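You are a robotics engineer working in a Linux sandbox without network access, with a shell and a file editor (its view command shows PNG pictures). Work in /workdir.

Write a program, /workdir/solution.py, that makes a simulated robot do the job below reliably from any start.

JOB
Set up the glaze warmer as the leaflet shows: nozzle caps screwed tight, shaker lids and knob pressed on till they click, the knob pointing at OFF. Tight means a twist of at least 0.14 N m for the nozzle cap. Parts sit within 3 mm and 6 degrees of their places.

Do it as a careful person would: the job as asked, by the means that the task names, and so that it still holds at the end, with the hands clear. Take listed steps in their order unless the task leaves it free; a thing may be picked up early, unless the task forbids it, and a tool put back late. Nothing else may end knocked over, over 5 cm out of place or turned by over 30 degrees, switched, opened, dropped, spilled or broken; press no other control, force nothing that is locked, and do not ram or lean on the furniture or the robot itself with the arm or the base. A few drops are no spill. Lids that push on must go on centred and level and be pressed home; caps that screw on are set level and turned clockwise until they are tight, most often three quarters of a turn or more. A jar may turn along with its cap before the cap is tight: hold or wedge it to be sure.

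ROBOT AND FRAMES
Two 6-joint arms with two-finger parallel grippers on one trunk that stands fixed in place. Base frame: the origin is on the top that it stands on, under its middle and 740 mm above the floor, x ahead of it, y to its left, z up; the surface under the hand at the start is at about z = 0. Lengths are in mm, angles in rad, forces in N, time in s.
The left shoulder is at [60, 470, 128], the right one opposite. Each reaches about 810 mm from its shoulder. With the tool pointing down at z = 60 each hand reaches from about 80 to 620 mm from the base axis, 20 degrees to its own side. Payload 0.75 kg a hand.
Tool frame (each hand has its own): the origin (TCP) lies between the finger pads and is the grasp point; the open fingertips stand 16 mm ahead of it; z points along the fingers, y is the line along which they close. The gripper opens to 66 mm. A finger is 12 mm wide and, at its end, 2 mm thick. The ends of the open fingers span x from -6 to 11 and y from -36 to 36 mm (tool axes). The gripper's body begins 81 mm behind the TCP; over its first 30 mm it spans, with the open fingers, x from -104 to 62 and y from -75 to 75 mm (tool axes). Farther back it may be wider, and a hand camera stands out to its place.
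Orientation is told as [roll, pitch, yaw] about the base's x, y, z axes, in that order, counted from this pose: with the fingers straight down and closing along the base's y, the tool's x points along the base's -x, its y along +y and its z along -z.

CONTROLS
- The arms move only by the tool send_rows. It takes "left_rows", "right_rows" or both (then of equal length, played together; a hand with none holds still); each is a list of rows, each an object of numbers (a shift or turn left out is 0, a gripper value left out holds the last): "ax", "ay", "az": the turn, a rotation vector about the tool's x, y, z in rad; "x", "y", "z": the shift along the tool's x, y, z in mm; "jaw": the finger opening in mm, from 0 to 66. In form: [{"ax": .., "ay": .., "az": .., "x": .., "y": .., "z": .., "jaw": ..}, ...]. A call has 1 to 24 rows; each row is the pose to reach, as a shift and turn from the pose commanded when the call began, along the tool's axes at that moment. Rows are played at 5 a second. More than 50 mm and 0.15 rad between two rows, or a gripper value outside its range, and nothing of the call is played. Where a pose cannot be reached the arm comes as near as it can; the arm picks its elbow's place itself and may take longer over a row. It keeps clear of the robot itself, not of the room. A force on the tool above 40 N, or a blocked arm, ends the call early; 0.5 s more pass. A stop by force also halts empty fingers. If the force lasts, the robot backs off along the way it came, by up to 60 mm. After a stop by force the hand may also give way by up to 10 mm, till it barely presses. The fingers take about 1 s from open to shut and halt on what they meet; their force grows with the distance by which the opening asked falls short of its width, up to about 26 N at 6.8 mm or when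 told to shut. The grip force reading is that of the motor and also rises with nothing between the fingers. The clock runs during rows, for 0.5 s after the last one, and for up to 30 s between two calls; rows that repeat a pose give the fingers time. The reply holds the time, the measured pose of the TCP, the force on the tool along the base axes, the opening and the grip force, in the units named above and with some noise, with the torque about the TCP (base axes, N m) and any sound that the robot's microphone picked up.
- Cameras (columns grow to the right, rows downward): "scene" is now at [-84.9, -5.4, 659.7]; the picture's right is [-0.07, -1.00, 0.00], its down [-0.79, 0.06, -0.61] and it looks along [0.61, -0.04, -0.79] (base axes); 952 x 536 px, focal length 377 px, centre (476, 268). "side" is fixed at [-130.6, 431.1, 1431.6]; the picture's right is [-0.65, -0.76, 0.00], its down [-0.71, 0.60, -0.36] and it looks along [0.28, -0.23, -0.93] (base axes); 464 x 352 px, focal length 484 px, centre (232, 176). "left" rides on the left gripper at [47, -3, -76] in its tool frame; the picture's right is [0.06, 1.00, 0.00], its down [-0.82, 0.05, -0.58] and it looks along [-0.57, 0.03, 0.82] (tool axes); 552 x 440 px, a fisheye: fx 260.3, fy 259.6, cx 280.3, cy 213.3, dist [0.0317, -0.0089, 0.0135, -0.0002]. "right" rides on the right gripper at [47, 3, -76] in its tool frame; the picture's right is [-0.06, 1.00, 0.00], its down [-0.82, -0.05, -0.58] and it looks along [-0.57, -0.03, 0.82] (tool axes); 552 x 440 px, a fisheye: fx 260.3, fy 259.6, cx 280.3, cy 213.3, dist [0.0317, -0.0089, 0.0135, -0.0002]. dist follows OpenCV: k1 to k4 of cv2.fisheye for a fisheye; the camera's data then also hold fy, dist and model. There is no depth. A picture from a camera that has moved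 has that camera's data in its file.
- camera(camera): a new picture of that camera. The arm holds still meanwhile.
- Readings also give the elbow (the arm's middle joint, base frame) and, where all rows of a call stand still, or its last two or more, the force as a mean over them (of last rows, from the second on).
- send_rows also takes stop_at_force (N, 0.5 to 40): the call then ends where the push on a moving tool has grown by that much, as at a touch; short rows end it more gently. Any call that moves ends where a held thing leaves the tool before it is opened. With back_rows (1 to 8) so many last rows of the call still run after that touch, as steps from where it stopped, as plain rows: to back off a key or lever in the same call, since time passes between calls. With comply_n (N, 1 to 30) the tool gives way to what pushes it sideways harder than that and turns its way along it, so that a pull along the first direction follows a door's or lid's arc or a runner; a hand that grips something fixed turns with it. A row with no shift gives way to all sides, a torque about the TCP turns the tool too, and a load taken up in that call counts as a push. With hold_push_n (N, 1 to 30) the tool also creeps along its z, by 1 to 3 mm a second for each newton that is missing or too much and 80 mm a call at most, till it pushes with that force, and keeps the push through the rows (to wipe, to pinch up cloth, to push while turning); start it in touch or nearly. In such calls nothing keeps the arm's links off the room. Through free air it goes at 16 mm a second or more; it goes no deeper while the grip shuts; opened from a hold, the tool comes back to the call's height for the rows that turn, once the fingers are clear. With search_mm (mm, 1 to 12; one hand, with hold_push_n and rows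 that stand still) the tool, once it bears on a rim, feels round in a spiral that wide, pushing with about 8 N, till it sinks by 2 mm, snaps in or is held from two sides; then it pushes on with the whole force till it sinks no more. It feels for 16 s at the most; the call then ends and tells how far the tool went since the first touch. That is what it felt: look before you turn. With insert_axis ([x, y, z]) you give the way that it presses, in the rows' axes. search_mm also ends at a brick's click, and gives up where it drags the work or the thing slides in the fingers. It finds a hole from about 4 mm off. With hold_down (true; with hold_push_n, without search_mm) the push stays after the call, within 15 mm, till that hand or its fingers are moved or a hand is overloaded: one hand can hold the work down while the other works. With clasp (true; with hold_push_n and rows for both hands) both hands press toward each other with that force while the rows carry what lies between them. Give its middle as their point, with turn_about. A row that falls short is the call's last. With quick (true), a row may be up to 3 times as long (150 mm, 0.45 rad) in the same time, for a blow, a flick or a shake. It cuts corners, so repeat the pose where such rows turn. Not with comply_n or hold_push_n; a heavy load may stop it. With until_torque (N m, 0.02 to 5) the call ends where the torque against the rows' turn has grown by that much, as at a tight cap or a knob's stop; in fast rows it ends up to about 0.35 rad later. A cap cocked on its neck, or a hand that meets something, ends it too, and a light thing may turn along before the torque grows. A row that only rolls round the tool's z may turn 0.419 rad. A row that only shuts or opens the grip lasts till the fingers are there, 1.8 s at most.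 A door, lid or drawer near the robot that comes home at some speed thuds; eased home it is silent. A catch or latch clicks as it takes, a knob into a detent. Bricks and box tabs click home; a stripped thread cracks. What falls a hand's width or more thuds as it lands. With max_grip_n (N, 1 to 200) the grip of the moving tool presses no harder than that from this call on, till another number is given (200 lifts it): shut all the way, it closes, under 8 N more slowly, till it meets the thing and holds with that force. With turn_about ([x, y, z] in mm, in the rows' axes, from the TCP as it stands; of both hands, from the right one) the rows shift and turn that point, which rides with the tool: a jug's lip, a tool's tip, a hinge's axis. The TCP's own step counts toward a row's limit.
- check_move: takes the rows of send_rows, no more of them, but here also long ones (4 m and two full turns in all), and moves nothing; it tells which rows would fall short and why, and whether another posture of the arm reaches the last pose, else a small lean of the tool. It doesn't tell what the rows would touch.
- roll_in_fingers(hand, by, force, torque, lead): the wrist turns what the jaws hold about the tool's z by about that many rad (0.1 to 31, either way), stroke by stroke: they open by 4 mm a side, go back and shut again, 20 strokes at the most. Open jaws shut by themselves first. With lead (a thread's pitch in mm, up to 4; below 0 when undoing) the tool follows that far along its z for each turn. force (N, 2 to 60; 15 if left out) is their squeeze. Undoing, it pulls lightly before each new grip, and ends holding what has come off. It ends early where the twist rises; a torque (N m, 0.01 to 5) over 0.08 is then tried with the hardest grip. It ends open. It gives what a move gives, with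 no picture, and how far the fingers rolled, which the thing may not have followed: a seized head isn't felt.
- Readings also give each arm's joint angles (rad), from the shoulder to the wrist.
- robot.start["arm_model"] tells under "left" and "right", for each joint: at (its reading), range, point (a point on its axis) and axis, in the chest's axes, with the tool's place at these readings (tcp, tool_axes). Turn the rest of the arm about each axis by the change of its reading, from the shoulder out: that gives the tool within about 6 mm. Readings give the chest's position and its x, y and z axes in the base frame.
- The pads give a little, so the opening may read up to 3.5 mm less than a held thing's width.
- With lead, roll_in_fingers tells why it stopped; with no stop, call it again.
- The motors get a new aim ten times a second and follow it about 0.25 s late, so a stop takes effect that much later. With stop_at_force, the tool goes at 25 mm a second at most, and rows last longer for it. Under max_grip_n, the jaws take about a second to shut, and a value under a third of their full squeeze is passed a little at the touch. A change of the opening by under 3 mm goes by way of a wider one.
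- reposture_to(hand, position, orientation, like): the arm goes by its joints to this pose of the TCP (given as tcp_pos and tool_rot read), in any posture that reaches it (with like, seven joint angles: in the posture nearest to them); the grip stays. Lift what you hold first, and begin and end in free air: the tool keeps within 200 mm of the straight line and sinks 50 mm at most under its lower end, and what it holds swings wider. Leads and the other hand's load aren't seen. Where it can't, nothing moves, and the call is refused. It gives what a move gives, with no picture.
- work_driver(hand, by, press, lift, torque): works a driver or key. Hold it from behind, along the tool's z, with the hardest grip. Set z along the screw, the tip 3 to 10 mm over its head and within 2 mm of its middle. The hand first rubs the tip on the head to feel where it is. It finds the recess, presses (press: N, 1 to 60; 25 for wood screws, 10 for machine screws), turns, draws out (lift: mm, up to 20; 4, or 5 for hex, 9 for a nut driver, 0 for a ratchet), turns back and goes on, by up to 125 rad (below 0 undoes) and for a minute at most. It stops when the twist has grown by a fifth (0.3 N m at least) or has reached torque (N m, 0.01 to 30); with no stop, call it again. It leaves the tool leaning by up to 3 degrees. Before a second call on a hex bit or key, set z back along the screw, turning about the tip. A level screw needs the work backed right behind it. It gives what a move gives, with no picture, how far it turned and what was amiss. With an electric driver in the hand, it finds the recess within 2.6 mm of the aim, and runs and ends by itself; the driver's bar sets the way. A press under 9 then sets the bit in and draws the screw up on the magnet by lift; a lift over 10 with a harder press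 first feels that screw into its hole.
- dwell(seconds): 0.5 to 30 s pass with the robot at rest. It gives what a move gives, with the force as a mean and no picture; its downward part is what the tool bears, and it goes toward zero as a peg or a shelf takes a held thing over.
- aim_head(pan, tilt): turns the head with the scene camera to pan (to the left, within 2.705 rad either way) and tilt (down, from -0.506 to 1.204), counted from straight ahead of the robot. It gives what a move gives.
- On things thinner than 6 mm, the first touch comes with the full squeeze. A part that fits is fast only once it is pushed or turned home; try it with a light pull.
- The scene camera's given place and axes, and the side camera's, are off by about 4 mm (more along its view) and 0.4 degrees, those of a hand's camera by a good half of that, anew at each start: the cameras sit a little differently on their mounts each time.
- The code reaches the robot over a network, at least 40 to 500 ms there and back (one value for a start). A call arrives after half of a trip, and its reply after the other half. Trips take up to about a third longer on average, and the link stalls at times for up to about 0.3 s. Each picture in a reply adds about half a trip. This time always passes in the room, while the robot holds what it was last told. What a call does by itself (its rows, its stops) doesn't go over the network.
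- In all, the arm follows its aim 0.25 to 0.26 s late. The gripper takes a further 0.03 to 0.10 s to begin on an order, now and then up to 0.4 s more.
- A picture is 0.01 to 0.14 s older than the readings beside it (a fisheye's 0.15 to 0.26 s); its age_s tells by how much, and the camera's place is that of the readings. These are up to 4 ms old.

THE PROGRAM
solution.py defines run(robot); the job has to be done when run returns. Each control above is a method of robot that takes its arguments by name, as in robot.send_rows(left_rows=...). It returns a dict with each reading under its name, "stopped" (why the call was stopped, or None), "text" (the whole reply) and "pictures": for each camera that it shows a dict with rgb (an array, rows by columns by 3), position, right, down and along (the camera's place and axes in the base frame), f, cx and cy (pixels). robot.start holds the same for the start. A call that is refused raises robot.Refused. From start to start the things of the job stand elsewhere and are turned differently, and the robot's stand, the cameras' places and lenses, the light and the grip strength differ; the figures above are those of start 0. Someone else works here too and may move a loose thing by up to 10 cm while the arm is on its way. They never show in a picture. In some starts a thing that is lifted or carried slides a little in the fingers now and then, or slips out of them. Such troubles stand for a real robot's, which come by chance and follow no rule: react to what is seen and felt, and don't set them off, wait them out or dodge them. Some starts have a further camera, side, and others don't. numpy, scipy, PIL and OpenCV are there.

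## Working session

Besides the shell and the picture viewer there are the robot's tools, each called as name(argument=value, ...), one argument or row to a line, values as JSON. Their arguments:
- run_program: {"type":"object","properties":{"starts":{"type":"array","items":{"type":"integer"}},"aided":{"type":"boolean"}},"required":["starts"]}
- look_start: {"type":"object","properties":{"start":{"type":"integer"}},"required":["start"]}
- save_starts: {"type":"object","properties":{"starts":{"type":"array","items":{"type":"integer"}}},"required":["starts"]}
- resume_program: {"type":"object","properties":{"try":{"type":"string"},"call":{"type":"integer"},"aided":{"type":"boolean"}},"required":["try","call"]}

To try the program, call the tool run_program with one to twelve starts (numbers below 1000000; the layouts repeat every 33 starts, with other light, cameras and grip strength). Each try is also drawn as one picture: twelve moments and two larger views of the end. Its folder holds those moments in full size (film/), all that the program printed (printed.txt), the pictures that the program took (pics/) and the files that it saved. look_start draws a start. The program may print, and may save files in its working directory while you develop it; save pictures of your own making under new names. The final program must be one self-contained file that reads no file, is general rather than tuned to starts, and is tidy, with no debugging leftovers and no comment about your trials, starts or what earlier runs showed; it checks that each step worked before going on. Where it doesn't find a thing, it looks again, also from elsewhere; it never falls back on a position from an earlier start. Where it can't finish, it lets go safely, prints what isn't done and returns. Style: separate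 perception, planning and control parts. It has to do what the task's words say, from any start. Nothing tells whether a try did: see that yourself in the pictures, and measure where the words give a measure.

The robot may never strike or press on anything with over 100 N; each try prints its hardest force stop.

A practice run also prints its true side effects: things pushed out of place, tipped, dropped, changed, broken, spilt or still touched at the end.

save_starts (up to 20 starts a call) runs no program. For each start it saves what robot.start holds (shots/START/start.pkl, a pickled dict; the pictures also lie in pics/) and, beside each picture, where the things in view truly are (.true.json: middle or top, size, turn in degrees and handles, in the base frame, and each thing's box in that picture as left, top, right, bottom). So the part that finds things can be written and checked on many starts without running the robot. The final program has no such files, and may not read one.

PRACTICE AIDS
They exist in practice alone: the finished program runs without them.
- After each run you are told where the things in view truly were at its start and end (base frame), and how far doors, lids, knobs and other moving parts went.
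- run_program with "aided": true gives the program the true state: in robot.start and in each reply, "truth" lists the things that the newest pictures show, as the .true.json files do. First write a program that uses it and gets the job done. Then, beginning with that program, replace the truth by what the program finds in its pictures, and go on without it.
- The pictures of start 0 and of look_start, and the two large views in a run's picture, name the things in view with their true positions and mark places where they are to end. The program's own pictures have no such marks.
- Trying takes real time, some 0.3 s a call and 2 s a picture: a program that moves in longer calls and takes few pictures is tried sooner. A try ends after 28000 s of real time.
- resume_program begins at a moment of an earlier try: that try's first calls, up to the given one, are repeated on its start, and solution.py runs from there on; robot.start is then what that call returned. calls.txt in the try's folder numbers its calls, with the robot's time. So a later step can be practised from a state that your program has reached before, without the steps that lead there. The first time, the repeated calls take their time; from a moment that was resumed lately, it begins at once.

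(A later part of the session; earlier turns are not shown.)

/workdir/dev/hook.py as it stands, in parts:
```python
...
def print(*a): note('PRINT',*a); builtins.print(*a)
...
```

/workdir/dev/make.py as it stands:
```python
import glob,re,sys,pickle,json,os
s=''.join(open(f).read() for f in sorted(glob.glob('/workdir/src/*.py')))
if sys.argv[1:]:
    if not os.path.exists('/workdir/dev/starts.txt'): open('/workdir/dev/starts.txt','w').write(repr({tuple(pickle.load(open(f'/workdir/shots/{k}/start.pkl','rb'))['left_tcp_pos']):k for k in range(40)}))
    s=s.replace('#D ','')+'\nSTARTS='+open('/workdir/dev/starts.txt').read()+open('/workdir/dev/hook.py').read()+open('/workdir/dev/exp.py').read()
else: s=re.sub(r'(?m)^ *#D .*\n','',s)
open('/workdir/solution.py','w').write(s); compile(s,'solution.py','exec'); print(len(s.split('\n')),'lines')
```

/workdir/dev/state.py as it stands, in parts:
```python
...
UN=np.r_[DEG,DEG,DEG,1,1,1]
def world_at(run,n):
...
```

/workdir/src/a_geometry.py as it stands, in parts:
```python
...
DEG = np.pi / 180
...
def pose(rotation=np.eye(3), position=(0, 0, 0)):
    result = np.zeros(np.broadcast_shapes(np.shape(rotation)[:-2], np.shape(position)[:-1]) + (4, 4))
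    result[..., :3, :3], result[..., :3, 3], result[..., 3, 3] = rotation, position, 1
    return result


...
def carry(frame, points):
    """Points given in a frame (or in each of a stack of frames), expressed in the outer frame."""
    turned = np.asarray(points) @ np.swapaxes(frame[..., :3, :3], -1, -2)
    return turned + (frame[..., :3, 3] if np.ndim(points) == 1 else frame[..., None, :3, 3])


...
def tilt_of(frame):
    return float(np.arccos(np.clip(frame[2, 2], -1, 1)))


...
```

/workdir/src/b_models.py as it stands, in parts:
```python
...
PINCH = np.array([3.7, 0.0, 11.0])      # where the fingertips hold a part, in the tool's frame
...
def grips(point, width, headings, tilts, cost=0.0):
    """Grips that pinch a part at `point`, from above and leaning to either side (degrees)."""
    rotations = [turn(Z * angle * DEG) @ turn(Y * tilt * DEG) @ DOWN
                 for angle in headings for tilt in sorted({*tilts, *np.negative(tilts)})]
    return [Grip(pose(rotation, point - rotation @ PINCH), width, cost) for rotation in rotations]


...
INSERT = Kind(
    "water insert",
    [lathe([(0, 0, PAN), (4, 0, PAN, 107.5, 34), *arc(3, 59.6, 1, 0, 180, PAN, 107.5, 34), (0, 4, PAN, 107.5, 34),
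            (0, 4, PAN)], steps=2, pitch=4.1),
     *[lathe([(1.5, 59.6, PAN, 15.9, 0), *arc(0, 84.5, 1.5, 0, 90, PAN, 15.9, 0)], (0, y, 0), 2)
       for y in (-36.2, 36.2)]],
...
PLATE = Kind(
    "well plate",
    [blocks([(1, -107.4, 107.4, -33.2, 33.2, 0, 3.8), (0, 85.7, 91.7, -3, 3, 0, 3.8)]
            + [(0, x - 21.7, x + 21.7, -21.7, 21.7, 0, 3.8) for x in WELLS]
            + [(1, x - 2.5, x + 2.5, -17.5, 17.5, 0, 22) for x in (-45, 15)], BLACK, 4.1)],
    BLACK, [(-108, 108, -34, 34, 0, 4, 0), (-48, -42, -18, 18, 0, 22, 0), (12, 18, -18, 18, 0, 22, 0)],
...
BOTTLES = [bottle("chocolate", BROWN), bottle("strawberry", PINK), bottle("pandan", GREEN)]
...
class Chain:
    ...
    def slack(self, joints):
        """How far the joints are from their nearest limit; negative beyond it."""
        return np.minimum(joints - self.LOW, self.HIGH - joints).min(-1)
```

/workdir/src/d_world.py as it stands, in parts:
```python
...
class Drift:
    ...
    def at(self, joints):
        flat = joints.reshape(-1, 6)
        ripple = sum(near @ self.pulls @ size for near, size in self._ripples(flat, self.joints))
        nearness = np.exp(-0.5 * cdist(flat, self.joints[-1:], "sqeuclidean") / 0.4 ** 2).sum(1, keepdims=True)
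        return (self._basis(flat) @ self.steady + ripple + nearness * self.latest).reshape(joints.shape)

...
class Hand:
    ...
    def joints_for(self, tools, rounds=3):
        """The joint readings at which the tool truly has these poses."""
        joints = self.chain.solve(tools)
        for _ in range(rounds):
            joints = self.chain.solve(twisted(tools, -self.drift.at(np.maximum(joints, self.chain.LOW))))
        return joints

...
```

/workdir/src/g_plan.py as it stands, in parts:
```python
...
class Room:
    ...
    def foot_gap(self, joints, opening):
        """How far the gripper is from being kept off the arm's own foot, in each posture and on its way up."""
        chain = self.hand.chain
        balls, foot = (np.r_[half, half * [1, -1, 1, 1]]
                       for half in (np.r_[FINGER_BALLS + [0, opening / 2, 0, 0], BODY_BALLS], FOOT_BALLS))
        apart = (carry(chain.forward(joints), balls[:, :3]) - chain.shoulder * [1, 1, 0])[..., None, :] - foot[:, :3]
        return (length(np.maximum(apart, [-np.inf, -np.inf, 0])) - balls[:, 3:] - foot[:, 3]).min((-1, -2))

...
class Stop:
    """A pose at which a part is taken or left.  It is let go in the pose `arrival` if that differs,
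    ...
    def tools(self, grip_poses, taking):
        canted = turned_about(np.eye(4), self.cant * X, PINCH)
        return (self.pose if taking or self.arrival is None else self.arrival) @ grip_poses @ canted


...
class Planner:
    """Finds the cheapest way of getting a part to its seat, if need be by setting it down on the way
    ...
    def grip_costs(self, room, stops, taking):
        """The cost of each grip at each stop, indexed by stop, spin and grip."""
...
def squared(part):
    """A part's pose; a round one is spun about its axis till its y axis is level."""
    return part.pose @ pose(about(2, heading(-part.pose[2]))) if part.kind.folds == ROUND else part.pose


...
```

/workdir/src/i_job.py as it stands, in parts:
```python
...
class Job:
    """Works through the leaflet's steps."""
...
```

```bash
cd /workdir && cat > dev/exp.py <<'EOF'
def wanted(seat): return seat.kind in (INSERT, PLATE, BOTTLES[1])
Job.review=lambda s: None
EOF
python3 dev/make.py dev; cat dev/mock.py; cat dev/state.py
```

```text
2944 lines
"""kinematic dry run of the job on cached worlds: python3 dev/mock.py layout.. (V=1 for all notes)"""
import glob,sys,pickle,time,os,traceback
exec(compile(''.join(open(f).read() for f in sorted(glob.glob('/workdir/src/*.py'))).replace('#D ',''),'/workdir/solution.py','exec'))
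np.set_printoptions(precision=1,suppress=True,linewidth=250,floatmode='fixed'); UN=np.r_[DEG,DEG,DEG,1,1,1]
class DEV: last=None
def wanted(s): return True
def note(*a):
    if os.environ.get('V') or a[0]=='PLAN' and (os.environ.get('P') or not isinstance(a[3],str) or float(a[4].split()[1])>6): print('%.0f'%R.t,*a)
class Mock:
    class Refused(Exception): pass
    def __init__(s,start):
        s.start=start; s.W=World(start); s.q={h.name:h.joints for h in s.W.hands}; s.c=dict(s.q); s.gap={'left':66,'right':66}; s.t=0; s.n=0; s.pics=0; s.turn=0; s.F=Friction()
    def reply(s,**k):
        r={'stopped':None,'text':'',**k}; s.n+=1; s.t+=.75
        for h in s.W.hands:
            n=h.name; T=h.chain.forward(s.q[n]); r.update({n+'_tcp_pos':T[:3,3],n+'_tool_rot':Rotation.from_matrix(T[:3,:3]@DOWN).as_euler('xyz'),n+'_joint angles':np.insert(s.q[n],2,0),n+'_finger_gap':s.gap[n],n+'_torque':Z*(.06+.6*max(s.turn-12.3,0)),n+'_force':np.zeros(3)})
        DEV.last=r; return r
    def aim_head(s,**k): return s.reply()
    def reposture_to(s,hand,like,**k): s.c[hand]=np.delete(like,2); return s.reply()
    def send_rows(s,**k):
        for h in s.W.hands:
            n=h.name; rows=k.get(n+'_rows',[]); T=h.chain.forward(s.c[n]); assert len(rows)<=24
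            for r in rows:
                s.t+=.2; c=h.chain.solve(T@pose(turn(np.array([r['ax'],r['ay'],r['az']])),(r['x'],r['y'],r['z'])))
                if abs(c-s.c[n]).max()>.45: print('JUMP',c*10,s.c[n]*10)
                load=J.world.hands[n=='right'].load
                if any(f.name=='binds' for f in traceback.extract_stack()): s.turn+=abs(c-s.c[n])[5]
                s.c[n]=c; s.q[n]=np.clip(s.q[n],c-s.F.lead(c,1),c-s.F.lead(c,-1))
                if 'jaw' in r: s.gap[n]=r['jaw'] or s.width-1
                if any(f.name=='mount' for f in traceback.extract_stack()): s.turn=0
        return s.reply(**({'heard':'snap'} if any(f.name=='press' for f in traceback.extract_stack()) else {}))
_sz=Worker.seize
def seize(s,part,grip,*a,**k): R.width=grip.width; return _sz(s,part,grip,*a,**k)
Worker.seize=seize
def look(s,hand,focus=()):
    R.pics+=1; R.t+=1
    for p in s.world.parts: p.support=.9
    return 1
def overview(s):
    W=s.world
    if not W.warmer.known:
        W.warmer.pose,W.leaflet.pose,ps=cache; W.warmer.known=W.leaflet.known=True
    return 1
def search(s,*a):
    for p,q in zip(s.world.parts,cache[2]):
        if not p.known: p.pose,p.known=q,True
def confirm(s,hand,part): return look(s,hand)
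Eyes.look,Eyes.overview,Eyes.search,Eyes.confirm=look,overview,search,confirm
for k in sys.argv[1:]:
    cache=pickle.load(open(f'/workdir/dev/worlds/{k}.pkl','rb')); R=Mock(pickle.load(open(f'/workdir/shots/{k}/start.pkl','rb'))); J=Job(R); t=time.time(); print('==',k); J.run(); print('views',[sum(viewpoint(J.world,h,carry(s.pose,s.kind.centre),170+s.kind.radius/2) is not None for h in J.world.hands) for s in J.seats]); print('sim %.0f calls %d pics %d cpu %.0f'%(R.t,R.n,R.pics,time.time()-t))
import resource; print('peak MB',resource.getrusage(resource.RUSAGE_SELF).ru_maxrss//1024)
"""world as it was after a look"""
from view import *
UN=np.r_[DEG,DEG,DEG,1,1,1]
def world_at(run,n):
    d,log,sn,files=load_run(run); p,s,parts,w=snap(run,n); W=World(log[0][2]); W.parts=parts; W.warmer=w; W.leaflet=Thing(LEAFLET,s['leaflet'])
    for t,q in zip(parts,s['parts']): t.doubt=q[3]
    m=[r for _,_,r in log[:n] if 'left_tcp_pos' in r][-1]
    for h in W.hands: h.read(m)
    h=W.hands[s['cam']=='right']; h.mount=s['mount']; h.hold=s['hold']; h.seized=s['seized']; h.load=None if s['load'] is None else parts[s['load']]
    h.drift.learn(h.joints,(np.zeros(6),spread(3*DEG,10)),(twist_between(h.chain.forward(h.joints),p.pose@inverse(h.mount)),spread(.1*DEG,.2)))
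    return W,h,p
```

run_program(
  starts=[1017,27,60,93],
  aided=true,
)

```text
start 1017: the program ran to its end; ended at 280 s after 111 calls; force stops 0; side effects: none; picture: runs/021_start1017/film.png
truly, at the start (base frame, mm): water insert middle [425.0, 315.0, 55.0], turned -90.0 degrees; well plate middle [320.0, 315.0, 31.0], turned -90.0 degrees; chocolate glaze bottle middle [196.0, 211.0, 71.0], turned 113.0 degrees; strawberry glaze bottle middle [73.0, 329.0, 21.0], turned -169.0 degrees; pandan glaze bottle middle [185.0, 276.0, 71.0], turned -12.0 degrees; red sugar shaker middle [217.0, -175.0, 42.0], turned -90.0 degrees; yellow sugar shaker middle [203.0, -273.0, 42.0], turned 89.0 degrees; blue sugar shaker middle [228.0, -328.0, 42.0], turned 1.0 degrees; dial thermometer middle [143.0, -231.0, 10.0], turned -32.0 degrees; nozzle cap middle [380.0, -200.0, 33.0], turned 26.0 degrees; nozzle cap middle [375.0, -253.0, 33.0], turned -90.0 degrees; nozzle cap middle [409.0, -439.0, 11.0], turned -176.0 degrees; shaker lid middle [297.0, -175.0, 20.0], turned -90.0 degrees; shaker lid middle [297.0, -253.0, 20.0], turned -90.0 degrees; shaker lid middle [326.0, -412.0, 8.0], turned -88.0 degrees; heat knob middle [453.0, -142.0, 23.0], turned -23.0 degrees
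truly, at the end (base frame, mm): water insert middle [317.0, 31.0, 77.0], turned -90.0 degrees; well plate middle [317.0, 30.0, 97.0], turned -89.0 degrees; chocolate glaze bottle middle [196.0, 211.0, 71.0], turned 113.0 degrees; strawberry glaze bottle middle [73.0, 330.0, 21.0], turned 167.0 degrees; pandan glaze bottle middle [185.0, 276.0, 71.0], turned -12.0 degrees; red sugar shaker middle [217.0, -175.0, 42.0], turned -90.0 degrees; yellow sugar shaker middle [203.0, -273.0, 42.0], turned 89.0 degrees; blue sugar shaker middle [228.0, -328.0, 42.0], turned 1.0 degrees; dial thermometer middle [143.0, -231.0, 10.0], turned -32.0 degrees; nozzle cap middle [380.0, -200.0, 33.0], turned 26.0 degrees; nozzle cap middle [375.0, -253.0, 33.0], turned -90.0 degrees; nozzle cap middle [409.0, -439.0, 11.0], turned -176.0 degrees; shaker lid middle [297.0, -175.0, 20.0], turned -90.0 degrees; shaker lid middle [297.0, -253.0, 20.0], turned -90.0 degrees; shaker lid middle [326.0, -412.0, 8.0], turned -88.0 degrees; heat knob middle [453.0, -142.0, 23.0], turned -23.0 degrees
Setback: a pose was out of reach.
Setback: a pose was out of reach.
Setback: a pose was out of reach.
Setback: a pose was out of reach.
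Setback: a pose was out of reach.
Setback: a pose was out of reach.
Setback: a pose was out of reach.
Setback: a pose was out of reach.
Setback: a pose was out of reach.
Not done: thermometer, chocolate bottle, strawberry bottle, pandan bottle, cap of the chocolate bottle, cap of the strawberry bottle, cap of the pandan bottle, red shaker, yellow shaker, blue shaker, lid of the red shaker, lid of the yellow shaker, lid of the blue shaker, heat knob
real 466 waiting 322 calls 111 pics 36 clock 279.4

start 27: the program ran to its end; ended at 255 s after 118 calls; force stops 0; side effects: none; picture: runs/021_start27/film.png
truly, at the start (base frame, mm): water insert middle [425.0, 315.0, 55.0], turned -90.0 degrees; well plate middle [320.0, 315.0, 31.0], turned -90.0 degrees; chocolate glaze bottle middle [196.0, 211.0, 71.0], turned 113.0 degrees; strawberry glaze bottle middle [73.0, 329.0, 21.0], turned -169.0 degrees; pandan glaze bottle middle [185.0, 276.0, 71.0], turned -12.0 degrees; red sugar shaker middle [217.0, -175.0, 42.0], turned -90.0 degrees; yellow sugar shaker middle [203.0, -273.0, 42.0], turned 89.0 degrees; blue sugar shaker middle [228.0, -328.0, 42.0], turned 1.0 degrees; dial thermometer middle [143.0, -231.0, 10.0], turned -32.0 degrees; nozzle cap middle [380.0, -200.0, 33.0], turned 26.0 degrees; nozzle cap middle [375.0, -253.0, 33.0], turned -90.0 degrees; nozzle cap middle [409.0, -439.0, 11.0], turned -176.0 degrees; shaker lid middle [297.0, -175.0, 20.0], turned -90.0 degrees; shaker lid middle [297.0, -253.0, 20.0], turned -90.0 degrees; shaker lid middle [326.0, -412.0, 8.0], turned -88.0 degrees; heat knob middle [453.0, -142.0, 23.0], turned -23.0 degrees
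truly, at the end (base frame, mm): water insert middle [317.0, 32.0, 77.0], turned -90.0 degrees; well plate middle [318.0, 32.0, 97.0], turned -90.0 degrees; chocolate glaze bottle middle [196.0, 211.0, 71.0], turned 113.0 degrees; strawberry glaze bottle middle [318.0, 47.0, 97.0], turned -90.0 degrees; pandan glaze bottle middle [185.0, 276.0, 71.0], turned -12.0 degrees; red sugar shaker middle [217.0, -175.0, 42.0], turned -90.0 degrees; yellow sugar shaker middle [203.0, -273.0, 42.0], turned 89.0 degrees; blue sugar shaker middle [228.0, -328.0, 42.0], turned 1.0 degrees; dial thermometer middle [143.0, -231.0, 10.0], turned -32.0 degrees; nozzle cap middle [380.0, -200.0, 33.0], turned 26.0 degrees; nozzle cap middle [375.0, -253.0, 33.0], turned -90.0 degrees; nozzle cap middle [409.0, -439.0, 11.0], turned -176.0 degrees; shaker lid middle [297.0, -175.0, 20.0], turned -90.0 degrees; shaker lid middle [297.0, -253.0, 20.0], turned -90.0 degrees; shaker lid middle [326.0, -412.0, 8.0], turned -88.0 degrees; heat knob middle [453.0, -142.0, 23.0], turned -23.0 degrees
Not done: thermometer, chocolate bottle, pandan bottle, cap of the chocolate bottle, cap of the strawberry bottle, cap of the pandan bottle, red shaker, yellow shaker, blue shaker, lid of the red shaker, lid of the yellow shaker, lid of the blue shaker, heat knob
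real 437 waiting 325 calls 118 pics 40 clock 255.2

start 60: the program ran to its end; ended at 268 s after 107 calls; force stops 0; side effects: none; picture: runs/021_start60/film.png
truly, at the start (base frame, mm): water insert middle [425.0, 315.0, 55.0], turned -90.0 degrees; well plate middle [320.0, 315.0, 31.0], turned -90.0 degrees; chocolate glaze bottle middle [196.0, 211.0, 71.0], turned 113.0 degrees; strawberry glaze bottle middle [73.0, 329.0, 21.0], turned -169.0 degrees; pandan glaze bottle middle [185.0, 276.0, 71.0], turned -12.0 degrees; red sugar shaker middle [217.0, -175.0, 42.0], turned -90.0 degrees; yellow sugar shaker middle [203.0, -273.0, 42.0], turned 89.0 degrees; blue sugar shaker middle [228.0, -328.0, 42.0], turned 1.0 degrees; dial thermometer middle [143.0, -232.0, 10.0], turned -32.0 degrees; nozzle cap middle [380.0, -200.0, 33.0], turned 26.0 degrees; nozzle cap middle [375.0, -253.0, 33.0], turned -90.0 degrees; nozzle cap middle [409.0, -439.0, 11.0], turned -176.0 degrees; shaker lid middle [297.0, -175.0, 20.0], turned -90.0 degrees; shaker lid middle [297.0, -253.0, 20.0], turned -90.0 degrees; shaker lid middle [326.0, -412.0, 8.0], turned -88.0 degrees; heat knob middle [453.0, -142.0, 23.0], turned -23.0 degrees
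truly, at the end (base frame, mm): water insert middle [318.0, 30.0, 77.0], turned -90.0 degrees; well plate middle [318.0, 30.0, 97.0], turned -90.0 degrees; chocolate glaze bottle middle [196.0, 211.0, 71.0], turned 113.0 degrees; strawberry glaze bottle middle [73.0, 329.0, 21.0], turned -134.0 degrees; pandan glaze bottle middle [185.0, 276.0, 71.0], turned -12.0 degrees; red sugar shaker middle [217.0, -175.0, 42.0], turned -90.0 degrees; yellow sugar shaker middle [203.0, -273.0, 42.0], turned 89.0 degrees; blue sugar shaker middle [228.0, -328.0, 42.0], turned 1.0 degrees; dial thermometer middle [143.0, -232.0, 10.0], turned -32.0 degrees; nozzle cap middle [380.0, -200.0, 33.0], turned 26.0 degrees; nozzle cap middle [375.0, -253.0, 33.0], turned -90.0 degrees; nozzle cap middle [409.0, -439.0, 11.0], turned -176.0 degrees; shaker lid middle [297.0, -175.0, 20.0], turned -90.0 degrees; shaker lid middle [297.0, -253.0, 20.0], turned -90.0 degrees; shaker lid middle [326.0, -412.0, 8.0], turned -88.0 degrees; heat knob middle [453.0, -142.0, 23.0], turned -23.0 degrees
Setback: a pose was out of reach.
Setback: a pose was out of reach.
Setback: a pose was out of reach.
Setback: a pose was out of reach.
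Setback: a pose was out of reach.
Setback: a pose was out of reach.
Setback: a pose was out of reach.
Setback: a pose was out of reach.
Setback: a pose was out of reach.
Not done: thermometer, chocolate bottle, strawberry bottle, pandan bottle, cap of the chocolate bottle, cap of the strawberry bottle, cap of the pandan bottle, red shaker, yellow shaker, blue shaker, lid of the red shaker, lid of the yellow shaker, lid of the blue shaker, heat knob
real 445 waiting 294 calls 107 pics 35 clock 267.8

start 93: the program ran to its end; ended at 311 s after 135 calls; force stops 0; side effects: none; picture: runs/021_start93/film.png
truly, at the start (base frame, mm): water insert middle [425.0, 315.0, 55.0], turned -90.0 degrees; well plate middle [320.0, 315.0, 31.0], turned -90.0 degrees; chocolate glaze bottle middle [196.0, 211.0, 71.0], turned 113.0 degrees; strawberry glaze bottle middle [73.0, 329.0, 21.0], turned -169.0 degrees; pandan glaze bottle middle [185.0, 276.0, 71.0], turned -12.0 degrees; red sugar shaker middle [217.0, -175.0, 42.0], turned -90.0 degrees; yellow sugar shaker middle [203.0, -273.0, 42.0], turned 89.0 degrees; blue sugar shaker middle [228.0, -328.0, 42.0], turned 1.0 degrees; dial thermometer middle [143.0, -232.0, 10.0], turned -32.0 degrees; nozzle cap middle [380.0, -200.0, 33.0], turned 26.0 degrees; nozzle cap middle [375.0, -253.0, 33.0], turned -90.0 degrees; nozzle cap middle [409.0, -439.0, 11.0], turned -176.0 degrees; shaker lid middle [297.0, -175.0, 20.0], turned -90.0 degrees; shaker lid middle [297.0, -253.0, 20.0], turned -90.0 degrees; shaker lid middle [326.0, -412.0, 8.0], turned -88.0 degrees; heat knob middle [453.0, -142.0, 23.0], turned -23.0 degrees
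truly, at the end (base frame, mm): water insert middle [318.0, 31.0, 77.0], turned -90.0 degrees; well plate middle [318.0, 31.0, 97.0], turned -90.0 degrees; chocolate glaze bottle middle [196.0, 211.0, 71.0], turned 113.0 degrees; strawberry glaze bottle middle [319.0, 46.0, 97.0], turned -90.0 degrees; pandan glaze bottle middle [185.0, 276.0, 71.0], turned -12.0 degrees; red sugar shaker middle [217.0, -175.0, 42.0], turned -90.0 degrees; yellow sugar shaker middle [203.0, -273.0, 42.0], turned 89.0 degrees; blue sugar shaker middle [228.0, -328.0, 42.0], turned 1.0 degrees; dial thermometer middle [143.0, -232.0, 10.0], turned -32.0 degrees; nozzle cap middle [380.0, -200.0, 33.0], turned 26.0 degrees; nozzle cap middle [375.0, -253.0, 33.0], turned -90.0 degrees; nozzle cap middle [409.0, -439.0, 11.0], turned -176.0 degrees; shaker lid middle [297.0, -175.0, 20.0], turned -90.0 degrees; shaker lid middle [297.0, -253.0, 20.0], turned -90.0 degrees; shaker lid middle [326.0, -412.0, 8.0], turned -88.0 degrees; heat knob middle [453.0, -142.0, 23.0], turned -23.0 degrees
Setback: stopped in row 16 (left hand): the held thing left the tool; the commanded pose is now the measured one.
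Not done: thermometer, chocolate bottle, pandan bottle, cap of the chocolate bottle, cap of the strawberry bottle, cap of the pandan bottle, red shaker, yellow shaker, blue shaker, lid of the red shaker, lid of the yellow shaker, lid of the blue shaker, heat knob
real 523 waiting 403 calls 135 pics 44 clock 311.1
```

```bash
cd /workdir && cp /tmp/final_018.py solution.py; for s in 1017 27 60 93; do echo == $s; grep -n "PLAN straw\|TEXT\|PRINT\| cant\|steer\| gap \|pic.*straw" runs/021_start$s/notes.txt | awk '/straw/{f=1} f' | head -60 | cut -c1-230; done
```

```text
== 1017
150:68 156  cant strawberry bottle 0.42
151:68 156  cant strawberry bottle 0.42
152:68 156 PLAN strawberry bottle left [490.0 500.0   0.0] cost 44.6 lean 38 60 [ 69.9 327.1  21.1]
153:68 156  route left gap 22.9 25.0 z 169 164 80 top 180
156:71 170    pic 26 strawberry bottle true [-202.0  299.0   21.0] tilt 90 yaw -169.0 est-true [-1.6  1.1  0.5] tilt 89.8
157:72 172 TEXT send_rows left hand out of reach, approached as far as the arm can: row 5 (row 5: the arm would meet the robot's body; short by 3.0 mm and 0.0 rad)
158:72 172 PRINT Setback: a pose was out of reach.
159:72 172  cant strawberry bottle 0.42
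160:72 172  cant strawberry bottle -0.42
161:72 172 PLAN strawberry bottle left [448.3 541.7  21.0] cost 60.3 lean 38 30 [ 70.0 327.8  21.5]
162:72 172  route left gap 0.6 25.0 23.1 z 30 114 119 83 top 119
165:76 187    pic 27 strawberry bottle true [-202.0  300.0   21.0] tilt 90 yaw -169.0 est-true [-1.5  0.2  0.6] tilt 89.7
168:78 190    pic 28 strawberry bottle true [-202.0  300.0   21.0] tilt 90 yaw -169.0 est-true [-0.5 -0.1  0.6] tilt 89.7
169:78 190   steer [ 0.3 -0.1  0.1  0.8  3.1 -1.1]
170:79 192 TEXT send_rows left hand out of reach, approached as far as the arm can: row 1 (row 1: the arm would meet the robot's body; short by 7.0 mm and 0.017 rad)
171:79 192 PRINT Setback: a pose was out of reach.
172:79 192  cant strawberry bottle 0.42
173:79 192  cant strawberry bottle -0.42
174:79 192 PLAN strawberry bottle left [350.0 579.0  21.0] cost 60.6 lean 38 30 [ 71.1 327.6  21.6]
175:79 192  route left gap 1.0 2.4 z 32 56 83 top 83
178:82 199    pic 29 strawberry bottle true [-202.0  300.0   21.0] tilt 90 yaw -169.0 est-true [-1.4  0.2  0.6] tilt 89.7
179:83 202 TEXT send_rows left hand out of reach, approached as far as the arm can: row 6 (row 6: the arm would meet the robot's body; short by 3.0 mm and 0.0 rad)
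180:83 202 PRINT Setback: a pose was out of reach.
181:83 202  cant strawberry bottle 0.42
182:83 202  cant strawberry bottle -0.42
183:83 202 PLAN strawberry bottle left [448.3 541.7  21.0] cost 65.0 lean 38 30 [ 70.2 327.9  21.6]
184:83 202  route left gap 1.8 2.1 z 33 57 82 top 82
187:86 210    pic 30 strawberry bottle true [-202.0  300.0   21.0] tilt 90 yaw -169.0 est-true [-1.6 -0.1  0.6] tilt 89.7
188:87 213 TEXT send_rows left hand out of reach, approached as far as the arm can: row 5 (row 5: the arm would meet the robot's body; short by 7.0 mm and 0.0 rad)
189:87 213 PRINT Setback: a pose was out of reach.
190:87 213  cant strawberry bottle 0.42
191:87 213  cant strawberry bottle -0.42
192:87 213 PLAN strawberry bottle left [448.3 541.7  21.0] cost 66.6 lean 38 30 [ 70.0 327.7  21.6]
193:87 213  route left gap 0.9 z 37 82 top 82
196:90 226    pic 31 strawberry bottle true [-202.0  300.0   21.0] tilt 90 yaw -169.0 est-true [-1.6 -0.1  0.7] tilt 89.7
197:91 228 TEXT send_rows left hand out of reach, approached as far as the arm can: row 5 (row 5: the arm would meet the robot's body; short by 5.0 mm and 0.0 rad)
198:91 228 PRINT Setback: a pose was out of reach.
199:91 228  cant strawberry bottle 0.42
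200:91 228  cant strawberry bottle -0.42
201:91 228 PLAN strawberry bottle left [368.3 338.3  33.0] cost 67.6 lean 38 30 [ 70.0 327.6  21.7]
202:91 228  route left gap 1.1 1.5 z 36 60 82 top 82
205:94 237    pic 32 strawberry bottle true [-202.0  300.0   21.0] tilt 90 yaw -169.0 est-true [-1.6 -0.2  0.7] tilt 89.7
206:95 240 TEXT send_rows left hand out of reach, approached as far as the arm can: row 5 (row 5: the arm would meet the robot's body; short by 4.0 mm and 0.0 rad)
207:95 240 PRINT Setback: a pose was out of reach.
208:95 240  cant strawberry bottle 0.42
209:95 240  cant strawberry bottle -0.42
210:95 240 PLAN strawberry bottle left [448.3 541.7  21.0] cost 62.3 lean 38 30 [ 70.0 327.5  21.7]
211:95 240  route left gap 1.5 1.8 z 35 59 83 top 83
214:98 248    pic 33 strawberry bottle true [-202.0  300.0   21.0] tilt 90 yaw -169.0 est-true [-1.6 -0.2  0.7] tilt 89.7
217:100 250    pic 34 strawberry bottle true [-202.0  300.0   21.0] tilt 90 yaw 167.0 est-true [-0.6 -0.5  0.7] tilt 89.7
218:100 250   steer [ 0.3 -0.1  0.0 -0.0  2.6 -1.8]
219:101 252 TEXT send_rows left hand out of reach, approached as far as the arm can: row 1 (row 1: the arm would meet the robot's body; short by 9.0 mm and 0.017 rad)
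220:101 252 PRINT Setback: a pose was out of reach.
221:101 252  cant strawberry bottle 0.42
222:101 252  cant strawberry bottle -0.42
223:101 252 PLAN strawberry bottle left [448.3 541.7  21.0] cost 67.4 lean 38 30 [ 71.0 327.2  21.7]
224:101 252  route left gap 1.2 2.9 z 32 56 82 top 82
227:104 260    pic 35 strawberry bottle true [-202.0  300.0   21.0] tilt 90 yaw 167.0 est-true [-1.7 -0.3  0.7] tilt 89.7
228:105 262 TEXT send_rows left hand out of reach, approached as far as the arm can: row 5 (row 5: the arm would meet the robot's body; short by 7.0 mm and 0.0 rad)
229:105 262 PRINT Setback: a pose was out of reach.
== 27
144:65 144  cant strawberry bottle 0.42
145:65 144  cant strawberry bottle 0.42
146:65 144 PLAN strawberry bottle left [291.0 520.0  21.0] cost 56.7 lean 24 0 [ 72.1 327.5  20.9]
147:65 144  route left gap 25.0 18.1 z 171 138 90 top 180
150:68 156    pic 26 strawberry bottle true [-202.0  299.0   21.0] tilt 90 yaw -169.0 est-true [-0.3  0.4  0.1] tilt 89.9
153:70 159    pic 27 strawberry bottle true [-202.0  299.0   21.0] tilt 90 yaw -169.0 est-true [-0.3  0.0  0.1] tilt 89.9
154:70 159   steer [-0.4 -0.2  0.4 -1.3  1.4 -0.8]
156:71 161   steer [ 0.4  0.2  0.4 -0.7  1.5 -0.7]
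157:72 162  gap 49.4 42.0 7.56
158:72 162  route left gap -4.8 25.0 20.0 z 32 199 196 53 top 199
162:75 179    pic 28 strawberry bottle true [ 72.0 493.0  36.0] tilt 91 yaw -82.0 est-true [ 0.2 -0.1 -0.3] tilt 90.3
163:75 179   steer [-6.1 -0.3  0.4  2.4 -0.7 -6.1]
165:76 181   steer [-0.0  0.3  0.1 -0.8 -0.2  0.0]
170:81 187    pic 29 strawberry bottle true [ 76.0 493.0  21.0] tilt 90 yaw 0.0 est-true [-1.4 -0.1 -0.1] tilt 90.1
171:81 187 PLAN strawberry bottle left [490.0 500.0   0.0] cost 8.9 lean 45 45 [350.0 520.4  20.9]
172:81 187  route left gap 25.0 z 93 73 top 93
175:83 192    pic 30 strawberry bottle true [ 76.0 493.0  21.0] tilt 90 yaw 0.0 est-true [-1.5  0.8 -0.1] tilt 90.1
178:85 195    pic 31 strawberry bottle true [ 76.0 493.0  21.0] tilt 90 yaw 0.0 est-true [-1.3  0.8 -0.1] tilt 90.1
179:85 195   steer [-0.1 -0.2  0.1 -1.0 -1.8 -0.6]
181:86 197   steer [-0.1  0.1 -0.2  0.3  0.7  0.3]
182:87 198  gap 41.3 42.0 0.0
183:87 198  route left gap -0.7 21.5 20.0 z 25 73 121 98 top 121
187:90 206    pic 32 strawberry bottle true [213.0 468.0  79.0] tilt 1 yaw -60.0 est-true [-0.2  2.1 -1.7] tilt 0.5
188:90 206   steer [ 0.1 -0.5  0.5  2.2  2.1 -9.4]
190:91 208   steer [ 0.1  0.0 -0.2  0.7  0.3  1.5]
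195:96 214    pic 33 strawberry bottle true [215.0 470.0  59.0] tilt 0 yaw -60.0 est-true [-0.4  1.5 -0.0] tilt 0.0
196:96 214 PLAN strawberry bottle left final cost 0.1 lean 0 0 [490.1 499.4  59.0]
197:96 214  route left gap 19.0 25.0 25.0 z 117 165 170 158 top 170
200:99 222    pic 34 strawberry bottle true [215.0 470.0  59.0] tilt 0 yaw -60.0 est-true [0.3 0.3 0.0] tilt 0.1
203:101 224    pic 35 strawberry bottle true [215.0 470.0  59.0] tilt 0 yaw -60.0 est-true [ 0.3 -0.5  0.0] tilt 0.1
204:101 224   steer [-0.2  0.1  0.4  0.6 -1.6 -1.0]
206:102 226   steer [ 0.1  0.1 -0.3  0.5  1.0  0.2]
207:103 228  gap 41.1 42.0 0.0
208:103 228  route left gap -1.8 25.0 9.2 z 92 260 259 211 top 263
212:106 236    pic 36 strawberry bottle true [ 42.0  14.0 171.0] tilt 1 yaw -90.0 est-true [ 0.1 -0.4 -0.3] tilt 0.6
213:106 236   steer [ -0.6   0.2   0.0   1.1   1.0 -15.2]
215:107 238   steer [-0.2  0.3  0.1  0.2 -0.1  0.0]
218:108 238    pic 37 strawberry bottle true [ 42.0  16.0 156.0] tilt 0 yaw -90.0 est-true [ 0.8 -0.8 -0.2] tilt 0.3
219:108 238   steer [-0.2  0.3  0.1  0.3 -0.1 -0.2]
224:110 240    pic 38 strawberry bottle true [ 42.0  16.0 142.0] tilt 0 yaw -90.0 est-true [ 0.4 -1.0 -0.4] tilt 0.1
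231:114 246    pic 39 strawberry bottle true [43.0 17.0 97.0] tilt 0 yaw -90.0 est-true [-0.2 -0.5  0.0] tilt 0.1
234:117 250    pic 40 strawberry bottle true [43.0 17.0 97.0] tilt 0 yaw -90.0 est-true [ 0.6 -0.5  0.4] tilt 0.2
237:117 250  route left gap 23.3 z 188 369 top 369
239:118 255 PRINT Not done: thermometer, chocolate bottle, pandan bottle, cap of the chocolate bottle, cap of the strawberry bottle, cap of the pandan bottle, red shaker, yellow shaker, blue shaker, lid of the red shaker, lid of t
240:118 255 PRINT real 437 waiting 325 calls 118 pics 40 clock 255.2
== 60
149:68 145  cant strawberry bottle -0.42
150:68 145  cant strawberry bottle 0.42
151:68 145  cant strawberry bottle 0.42
152:68 145 PLAN strawberry bottle left [510.0 480.0   0.0] cost 38.9 lean 38 60 [ 71.0 322.3  21.0]
153:68 145  route left gap 25.0 22.6 25.0 z 173 257 248 80 top 268
156:71 160    pic 27 strawberry bottle true [-202.0  299.0   21.0] tilt 90 yaw -169.0 est-true [-1.5  0.8  0.4] tilt 89.8
157:72 162 TEXT send_rows left hand out of reach, approached as far as the arm can: row 5 (row 5: the arm would meet the robot's body; short by 5.0 mm and 0.0 rad)
158:72 162 PRINT Setback: a pose was out of reach.
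159:72 162  cant strawberry bottle -0.42
160:72 162 PLAN strawberry bottle left [551.7 438.3  21.0] cost 50.3 lean 38 30 [ 70.7 323.7  21.4]
161:72 162  route left gap 0.4 25.0 24.3 z 31 115 119 83 top 119
164:76 176    pic 28 strawberry bottle true [-202.0  299.0   21.0] tilt 90 yaw -134.0 est-true [-1.3  0.8  0.4] tilt 89.7
165:77 178 TEXT send_rows left hand out of reach, approached as far as the arm can: row 5 (row 5: the arm would meet the robot's body; short by 5.0 mm and 0.0 rad)
166:77 178 PRINT Setback: a pose was out of reach.
167:77 178  cant strawberry bottle -0.42
168:77 178 PLAN strawberry bottle left [468.3 521.7  21.0] cost 65.9 lean 38 30 [ 71.0 323.6  21.4]
169:77 178  route left gap 2.2 2.5 z 36 60 82 top 82
172:80 186    pic 29 strawberry bottle true [-202.0  299.0   21.0] tilt 90 yaw -134.0 est-true [-1.2  1.1  0.5] tilt 89.7
173:81 188 TEXT send_rows left hand out of reach, approached as far as the arm can: row 5 (row 5: the arm would meet the robot's body; short by 5.0 mm and 0.0 rad)
174:81 188 PRINT Setback: a pose was out of reach.
175:81 188  cant strawberry bottle -0.42
176:81 188 PLAN strawberry bottle left [551.7 438.3  21.0] cost 62.7 lean 38 30 [ 71.1 323.9  21.5]
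177:81 188  route left gap 1.6 2.0 z 35 59 82 top 82
180:84 196    pic 30 strawberry bottle true [-202.0  299.0   21.0] tilt 90 yaw -134.0 est-true [-1.5  1.0  0.6] tilt 89.6
181:85 198 TEXT send_rows left hand out of reach, approached as far as the arm can: row 5 (row 5: the arm would meet the robot's body; short by 5.0 mm and 0.0 rad)
182:85 198 PRINT Setback: a pose was out of reach.
183:85 198  cant strawberry bottle -0.42
184:85 198 PLAN strawberry bottle left [551.7 438.3  21.0] cost 61.7 lean 38 30 [ 70.7 323.9  21.6]
185:85 198  route left gap 1.7 1.9 z 36 59 82 top 82
188:88 210    pic 31 strawberry bottle true [-202.0  299.0   21.0] tilt 90 yaw -134.0 est-true [-1.6  1.1  0.6] tilt 89.6
189:89 212 TEXT send_rows left hand out of reach, approached as far as the arm can: row 5 (row 5: the arm would meet the robot's body; short by 6.0 mm and 0.0 rad)
190:89 212 PRINT Setback: a pose was out of reach.
191:89 212  cant strawberry bottle -0.42
192:89 212 PLAN strawberry bottle left [468.3 521.7  21.0] cost 65.1 lean 38 30 [ 70.6 324.0  21.6]
193:89 212  route left gap 1.9 2.1 z 36 60 82 top 82
196:92 220    pic 32 strawberry bottle true [-202.0  299.0   21.0] tilt 90 yaw -134.0 est-true [-1.6  1.2  0.6] tilt 89.6
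197:93 222 TEXT send_rows left hand out of reach, approached as far as the arm can: row 5 (row 5: the arm would meet the robot's body; short by 5.0 mm and 0.0 rad)
198:93 222 PRINT Setback: a pose was out of reach.
199:93 222  cant strawberry bottle -0.42
200:93 222 PLAN strawberry bottle left [510.0 539.0  21.0] cost 71.9 lean 38 30 [ 70.7 324.1  21.6]
201:93 222  route left gap 2.0 2.1 z 35 59 82 top 82
204:96 236    pic 33 strawberry bottle true [-202.0  299.0   21.0] tilt 90 yaw -134.0 est-true [-1.9  1.1  0.6] tilt 89.6
205:97 238 TEXT send_rows left hand out of reach, approached as far as the arm can: row 5 (row 5: the arm would meet the robot's body; short by 6.0 mm and 0.0 rad)
206:97 238 PRINT Setback: a pose was out of reach.
207:97 238  cant strawberry bottle -0.42
208:97 238 PLAN strawberry bottle left [468.3 521.7  21.0] cost 74.3 lean 38 30 [ 70.4 324.0  21.6]
209:97 238  route left gap 1.8 2.0 z 37 60 82 top 82
212:100 246    pic 34 strawberry bottle true [-202.0  299.0   21.0] tilt 90 yaw -134.0 est-true [-1.5  1.3  0.7] tilt 89.6
213:101 248 TEXT send_rows left hand out of reach, approached as far as the arm can: row 5 (row 5: the arm would meet the robot's body; short by 5.0 mm and 0.0 rad)
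214:101 248 PRINT Setback: a pose was out of reach.
215:101 248  cant strawberry bottle -0.42
216:101 248 PLAN strawberry bottle left [468.3 521.7  21.0] cost 71.8 lean 38 30 [ 70.7 324.2  21.7]
217:101 248  route left gap 2.3 2.5 z 35 59 82 top 82
220:104 260    pic 35 strawberry bottle true [-202.0  299.0   21.0] tilt 90 yaw -134.0 est-true [-1.7  1.4  0.7] tilt 89.6
221:105 262 TEXT send_rows left hand out of reach, approached as far as the arm can: row 5 (row 5: the arm would meet the robot's body; short by 5.0 mm and 0.0 rad)
222:105 262 PRINT Setback: a pose was out of reach.
223:105 262  route left gap 2.1 25.0 z 36 180 369 top 369
225:107 268 PRINT Not done: thermometer, chocolate bottle, strawberry bottle, pandan bottle, cap of the chocolate bottle, cap of the strawberry bottle, cap of the pandan bottle, red shaker, yellow shaker, blue shaker, lid of the r
226:107 268 PRINT real 445 waiting 294 calls 107 pics 35 clock 267.8
== 93
168:81 191  cant strawberry bottle -0.42
169:81 191  cant strawberry bottle 0.42
170:81 191  cant strawberry bottle 0.42
171:81 191 PLAN strawberry bottle left [291.0 520.0  21.0] cost 40.0 lean 24 0 [ 66.7 333.1  21.2]
172:81 191  route left gap 25.0 17.9 z 167 140 92 top 179
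175:84 204    pic 30 strawberry bottle true [-202.0  299.0   21.0] tilt 90 yaw -169.0 est-true [-0.4  0.8  0.4] tilt 89.8
178:86 207    pic 31 strawberry bottle true [-202.0  299.0   21.0] tilt 90 yaw -169.0 est-true [-0.2  0.4  0.4] tilt 89.8
179:86 207   steer [-0.1  0.5  0.5  0.1  1.2 -0.4]
180:87 209  gap 49.3 42.0 7.56
181:87 209  route left gap -4.5 24.4 20.0 z 32 200 190 47 top 200
185:90 226    pic 32 strawberry bottle true [ 74.0 491.0  29.0] tilt 93 yaw -75.0 est-true [ 5.4 -2.3  0.5] tilt 90.9
186:90 226   steer [-5.3 -0.9 -1.2  0.8 -0.7 -0.4]
188:91 229   steer [ 0.0  0.3  0.2  0.9 -0.8  0.8]
193:96 235    pic 33 strawberry bottle true [ 74.0 490.0  21.0] tilt 90 yaw -1.0 est-true [ 3.8 -1.6  0.0] tilt 90.0
194:96 235 PLAN strawberry bottle left [490.0 500.0   0.0] cost 8.9 lean 45 45 [347.6 521.6  21.0]
195:96 235  route left gap 25.0 z 91 74 top 92
198:98 240    pic 34 strawberry bottle true [ 74.0 490.0  21.0] tilt 90 yaw -1.0 est-true [ 0.7 -0.1  0.0] tilt 90.0
201:100 243    pic 35 strawberry bottle true [ 74.0 490.0  21.0] tilt 90 yaw -1.0 est-true [ 0.6 -0.1  0.0] tilt 90.0
202:100 243   steer [ 0.3  0.4  0.4 -2.5 -2.9 -3.3]
204:101 245   steer [-0.3 -0.1  0.0  0.3 -0.5 -0.1]
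205:102 247  gap 41.5 42.0 0.0
206:102 247  route left gap -1.4 22.9 20.0 z 25 97 120 96 top 120
210:105 256    pic 36 strawberry bottle true [220.0 461.0  76.0] tilt 1 yaw -89.0 est-true [-0.8  2.8 -0.6] tilt 1.5
211:105 256   steer [ 1.5 -0.3 -0.0  1.3  4.3 -7.5]
213:106 258   steer [ 0.0 -0.0 -0.4  0.7 -0.4  1.6]
218:111 265    pic 37 strawberry bottle true [219.0 465.0  59.0] tilt 0 yaw -89.0 est-true [-0.6  2.0 -0.0] tilt 0.0
219:111 265 PLAN strawberry bottle left final cost 0.1 lean 0 0 [488.3 500.5  59.0]
220:111 265  route left gap 20.7 24.7 25.0 z 116 164 169 157 top 169
223:114 273    pic 38 strawberry bottle true [219.0 465.0  59.0] tilt 0 yaw -89.0 est-true [0.4 0.4 0.0] tilt 0.1
226:116 275    pic 39 strawberry bottle true [219.0 465.0  59.0] tilt 0 yaw -89.0 est-true [ 0.3 -0.2  0.0] tilt 0.1
227:116 275   steer [-0.1  0.4 -0.0  0.1 -0.9 -2.8]
229:117 277   steer [-0.2  0.3  0.1 -0.2 -1.1 -0.4]
230:118 280  gap 41.7 42.0 0.0
231:118 280  route left gap -2.8 25.0 9.2 z 92 259 260 212 top 263
235:121 288    pic 40 strawberry bottle true [ 44.0  15.0 171.0] tilt 0 yaw -89.0 est-true [-0.2  0.7  0.3] tilt 0.3
236:121 288   steer [ -0.1   0.3  -0.2  -1.5  -0.4 -15.7]
238:122 290   steer [-0.2  0.3 -0.0 -1.3 -1.6  0.3]
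241:123 290    pic 41 strawberry bottle true [ 44.0  17.0 155.0] tilt 0 yaw -89.0 est-true [-0.4  0.0  0.3] tilt 0.4
242:123 290   steer [-0.3  0.3  0.1 -1.5 -1.7  0.3]
244:124 293   steer [-0.2 -0.1 -0.4 -0.4 -1.8  0.5]
246:125 294   steer [ 0.1  0.2 -0.1  0.1  0.3 -0.7]
251:127 296    pic 42 strawberry bottle true [ 43.0  15.0 141.0] tilt 0 yaw -89.0 est-true [-1.2  0.3 -0.2] tilt 0.4
258:131 301    pic 43 strawberry bottle true [43.0 15.0 98.0] tilt 1 yaw -90.0 est-true [-0.5  0.4 -0.5] tilt 0.4
261:134 306    pic 44 strawberry bottle true [44.0 16.0 97.0] tilt 0 yaw -90.0 est-true [-0.8 -0.3  0.4] tilt 0.1
264:134 306  route left gap 23.5 z 188 369 top 369
266:135 311 PRINT Not done: thermometer, chocolate bottle, pandan bottle, cap of the chocolate bottle, cap of the strawberry bottle, cap of the pandan bottle, red shaker, yellow shaker, blue shaker, lid of the red shaker, lid of t
267:135 311 PRINT real 523 waiting 403 calls 135 pics 44 clock 311.1
```

```bash
cd /workdir && cat dev/view.py | head -40; cat > /tmp/g27.py <<'EOF'
import sys; sys.path.insert(0,'/workdir/dev')
from state import *
for run,n in (('021_start1017',71),('021_start60',71),('021_start27',68),('021_start93',84)):
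    W,h,p=world_at(run,n); part=[x for x in W.parts if x.kind is BOTTLES[1]][0]
    print(run,part.centre,part.pose[:3,2],h.drift.at(h.joints)/UN)
    P=Planner(W,part); room=P.rooms[0]; rows=[]
    for cant in (0,.25,-.25,.42,-.42):
        st=Stop(squared(part),cost=60*cant**2,cant=cant); c=P.grip_costs(room,[st],True)[0]; T=st.tools(P.grips,True)
        for s,g in zip(*np.nonzero((T[...,2,2]<-.45)&(abs(T[...,2,1])<.55))):
            q=h.joints_for(T[s,g]); op=round(min(P.widths[g]+P.faces[g]*abs(cant)+9,66)); G=part.kind.grips[g].pose
            fg=room.foot_gap(q,op)
            if fg>-8 and abs(q[5])<2.9 and h.chain.slack(q)>-.1: rows.append([c[s,g]+st.cost,fg,cant,carry(G,PINCH)[2],180-tilt_of(G)/DEG,180-tilt_of(T[s,g])/DEG,h.chain.slack(q),*q])
    rows=np.array(rows); print(rows[np.argsort(-rows[:,1])][:14])
EOF
python3 /tmp/g27.py
```

```text
"""python3 dev/view.py run call[,call..] [crop x0,y0,x1,y1] [scale] [raw]"""
import sys; sys.path.insert(0,'/workdir/dev')
from lib import *
import functools
@functools.cache
def load_run(run):
    d,=glob.glob(f'/workdir/runs/{run.split("_")[0]}_start{run.split("_")[1]}'); log,sn=pickle.load(open(d+'/log.pkl','rb'))
    files=sorted((f for f in glob.glob(d+'/pics/*.png') if '/000_' not in f),key=lambda f:int(f.split('/')[-1].split('_')[0]))
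    return d,log,{s['n']:s for s in sn},files
def snap(run,n):
    d,log,sn,files=load_run(run); s=sn[n]; data=dict(log[n][2]['pictures'][s['cam']]); data['rgb']=cv2.imread(files[s['npic']-1])[...,::-1].copy()
    p=Picture(data); p.pose=s['pose']; p.doubt=s['doubt']
    kinds=(INSERT, PLATE, *BOTTLES, *SHAKERS, KNOB, THERMOMETER, *[CAP, LID] * 3)
    parts=[Thing(k,q[0]) for k,q in zip(kinds,s['parts'])]
    for t,q in zip(parts,s['parts']): t.known,t.seated=q[1:3]
    return p,s,parts,Thing(WARMER,s['warmer'])
if __name__=='__main__':
    a=sys.argv; crop=[int(x) for x in a[3].split(',')] if len(a)>3 and a[3]!='-' else [0,0,552,440]; sc=float(a[4]) if len(a)>4 else 1; mode=a[5] if len(a)>5 else 'd'
    ims=[]
    for n in a[2].split(','):
        run=a[1]
        if ':' in n: run,n=n.split(':')
        p,s,parts,w=snap(run,int(n))
        for m in mode:
            im=draw(p,[w]+[t for t in parts if t.known] if m=='d' else [],sc); im=im[int(crop[1]*sc):int(crop[3]*sc),int(crop[0]*sc):int(crop[2]*sc)].copy(); cv2.putText(im,n,(4,16),0,.55,(0,255,255),2); ims.append(im)
    k=max(1,min(len(ims),1700//ims[0].shape[1])); ims+=[ims[0]*0]*(-len(ims)%k)
    cv2.imwrite('/workdir/v/a.png',np.vstack([np.hstack(ims[i:i+k]) for i in range(0,len(ims),k)]))Traceback (most recent call last):
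  File "/tmp/g27.py", line 4, in <module>
    W,h,p=world_at(run,n); part=[x for x in W.parts if x.kind is BOTTLES[1]][0]
          ~~~~~~~~^^^^^^^
  File "/workdir/dev/state.py", line 5, in world_at
    d,log,sn,files=load_run(run); p,s,parts,w=snap(run,n); W=World(log[0][2]); W.parts=parts; W.warmer=w; W.leaflet=Thing(LEAFLET,s['leaflet'])
                   ~~~~~~~~^^^^^
  File "/workdir/dev/view.py", line 7, in load_run
    d,=glob.glob(f'/workdir/runs/{run.split("_")[0]}_start{run.split("_")[1]}'); log,sn=pickle.load(open(d+'/log.pkl','rb'))
    ^^
ValueError: not enough values to unpack (expected 1, got 0)
```

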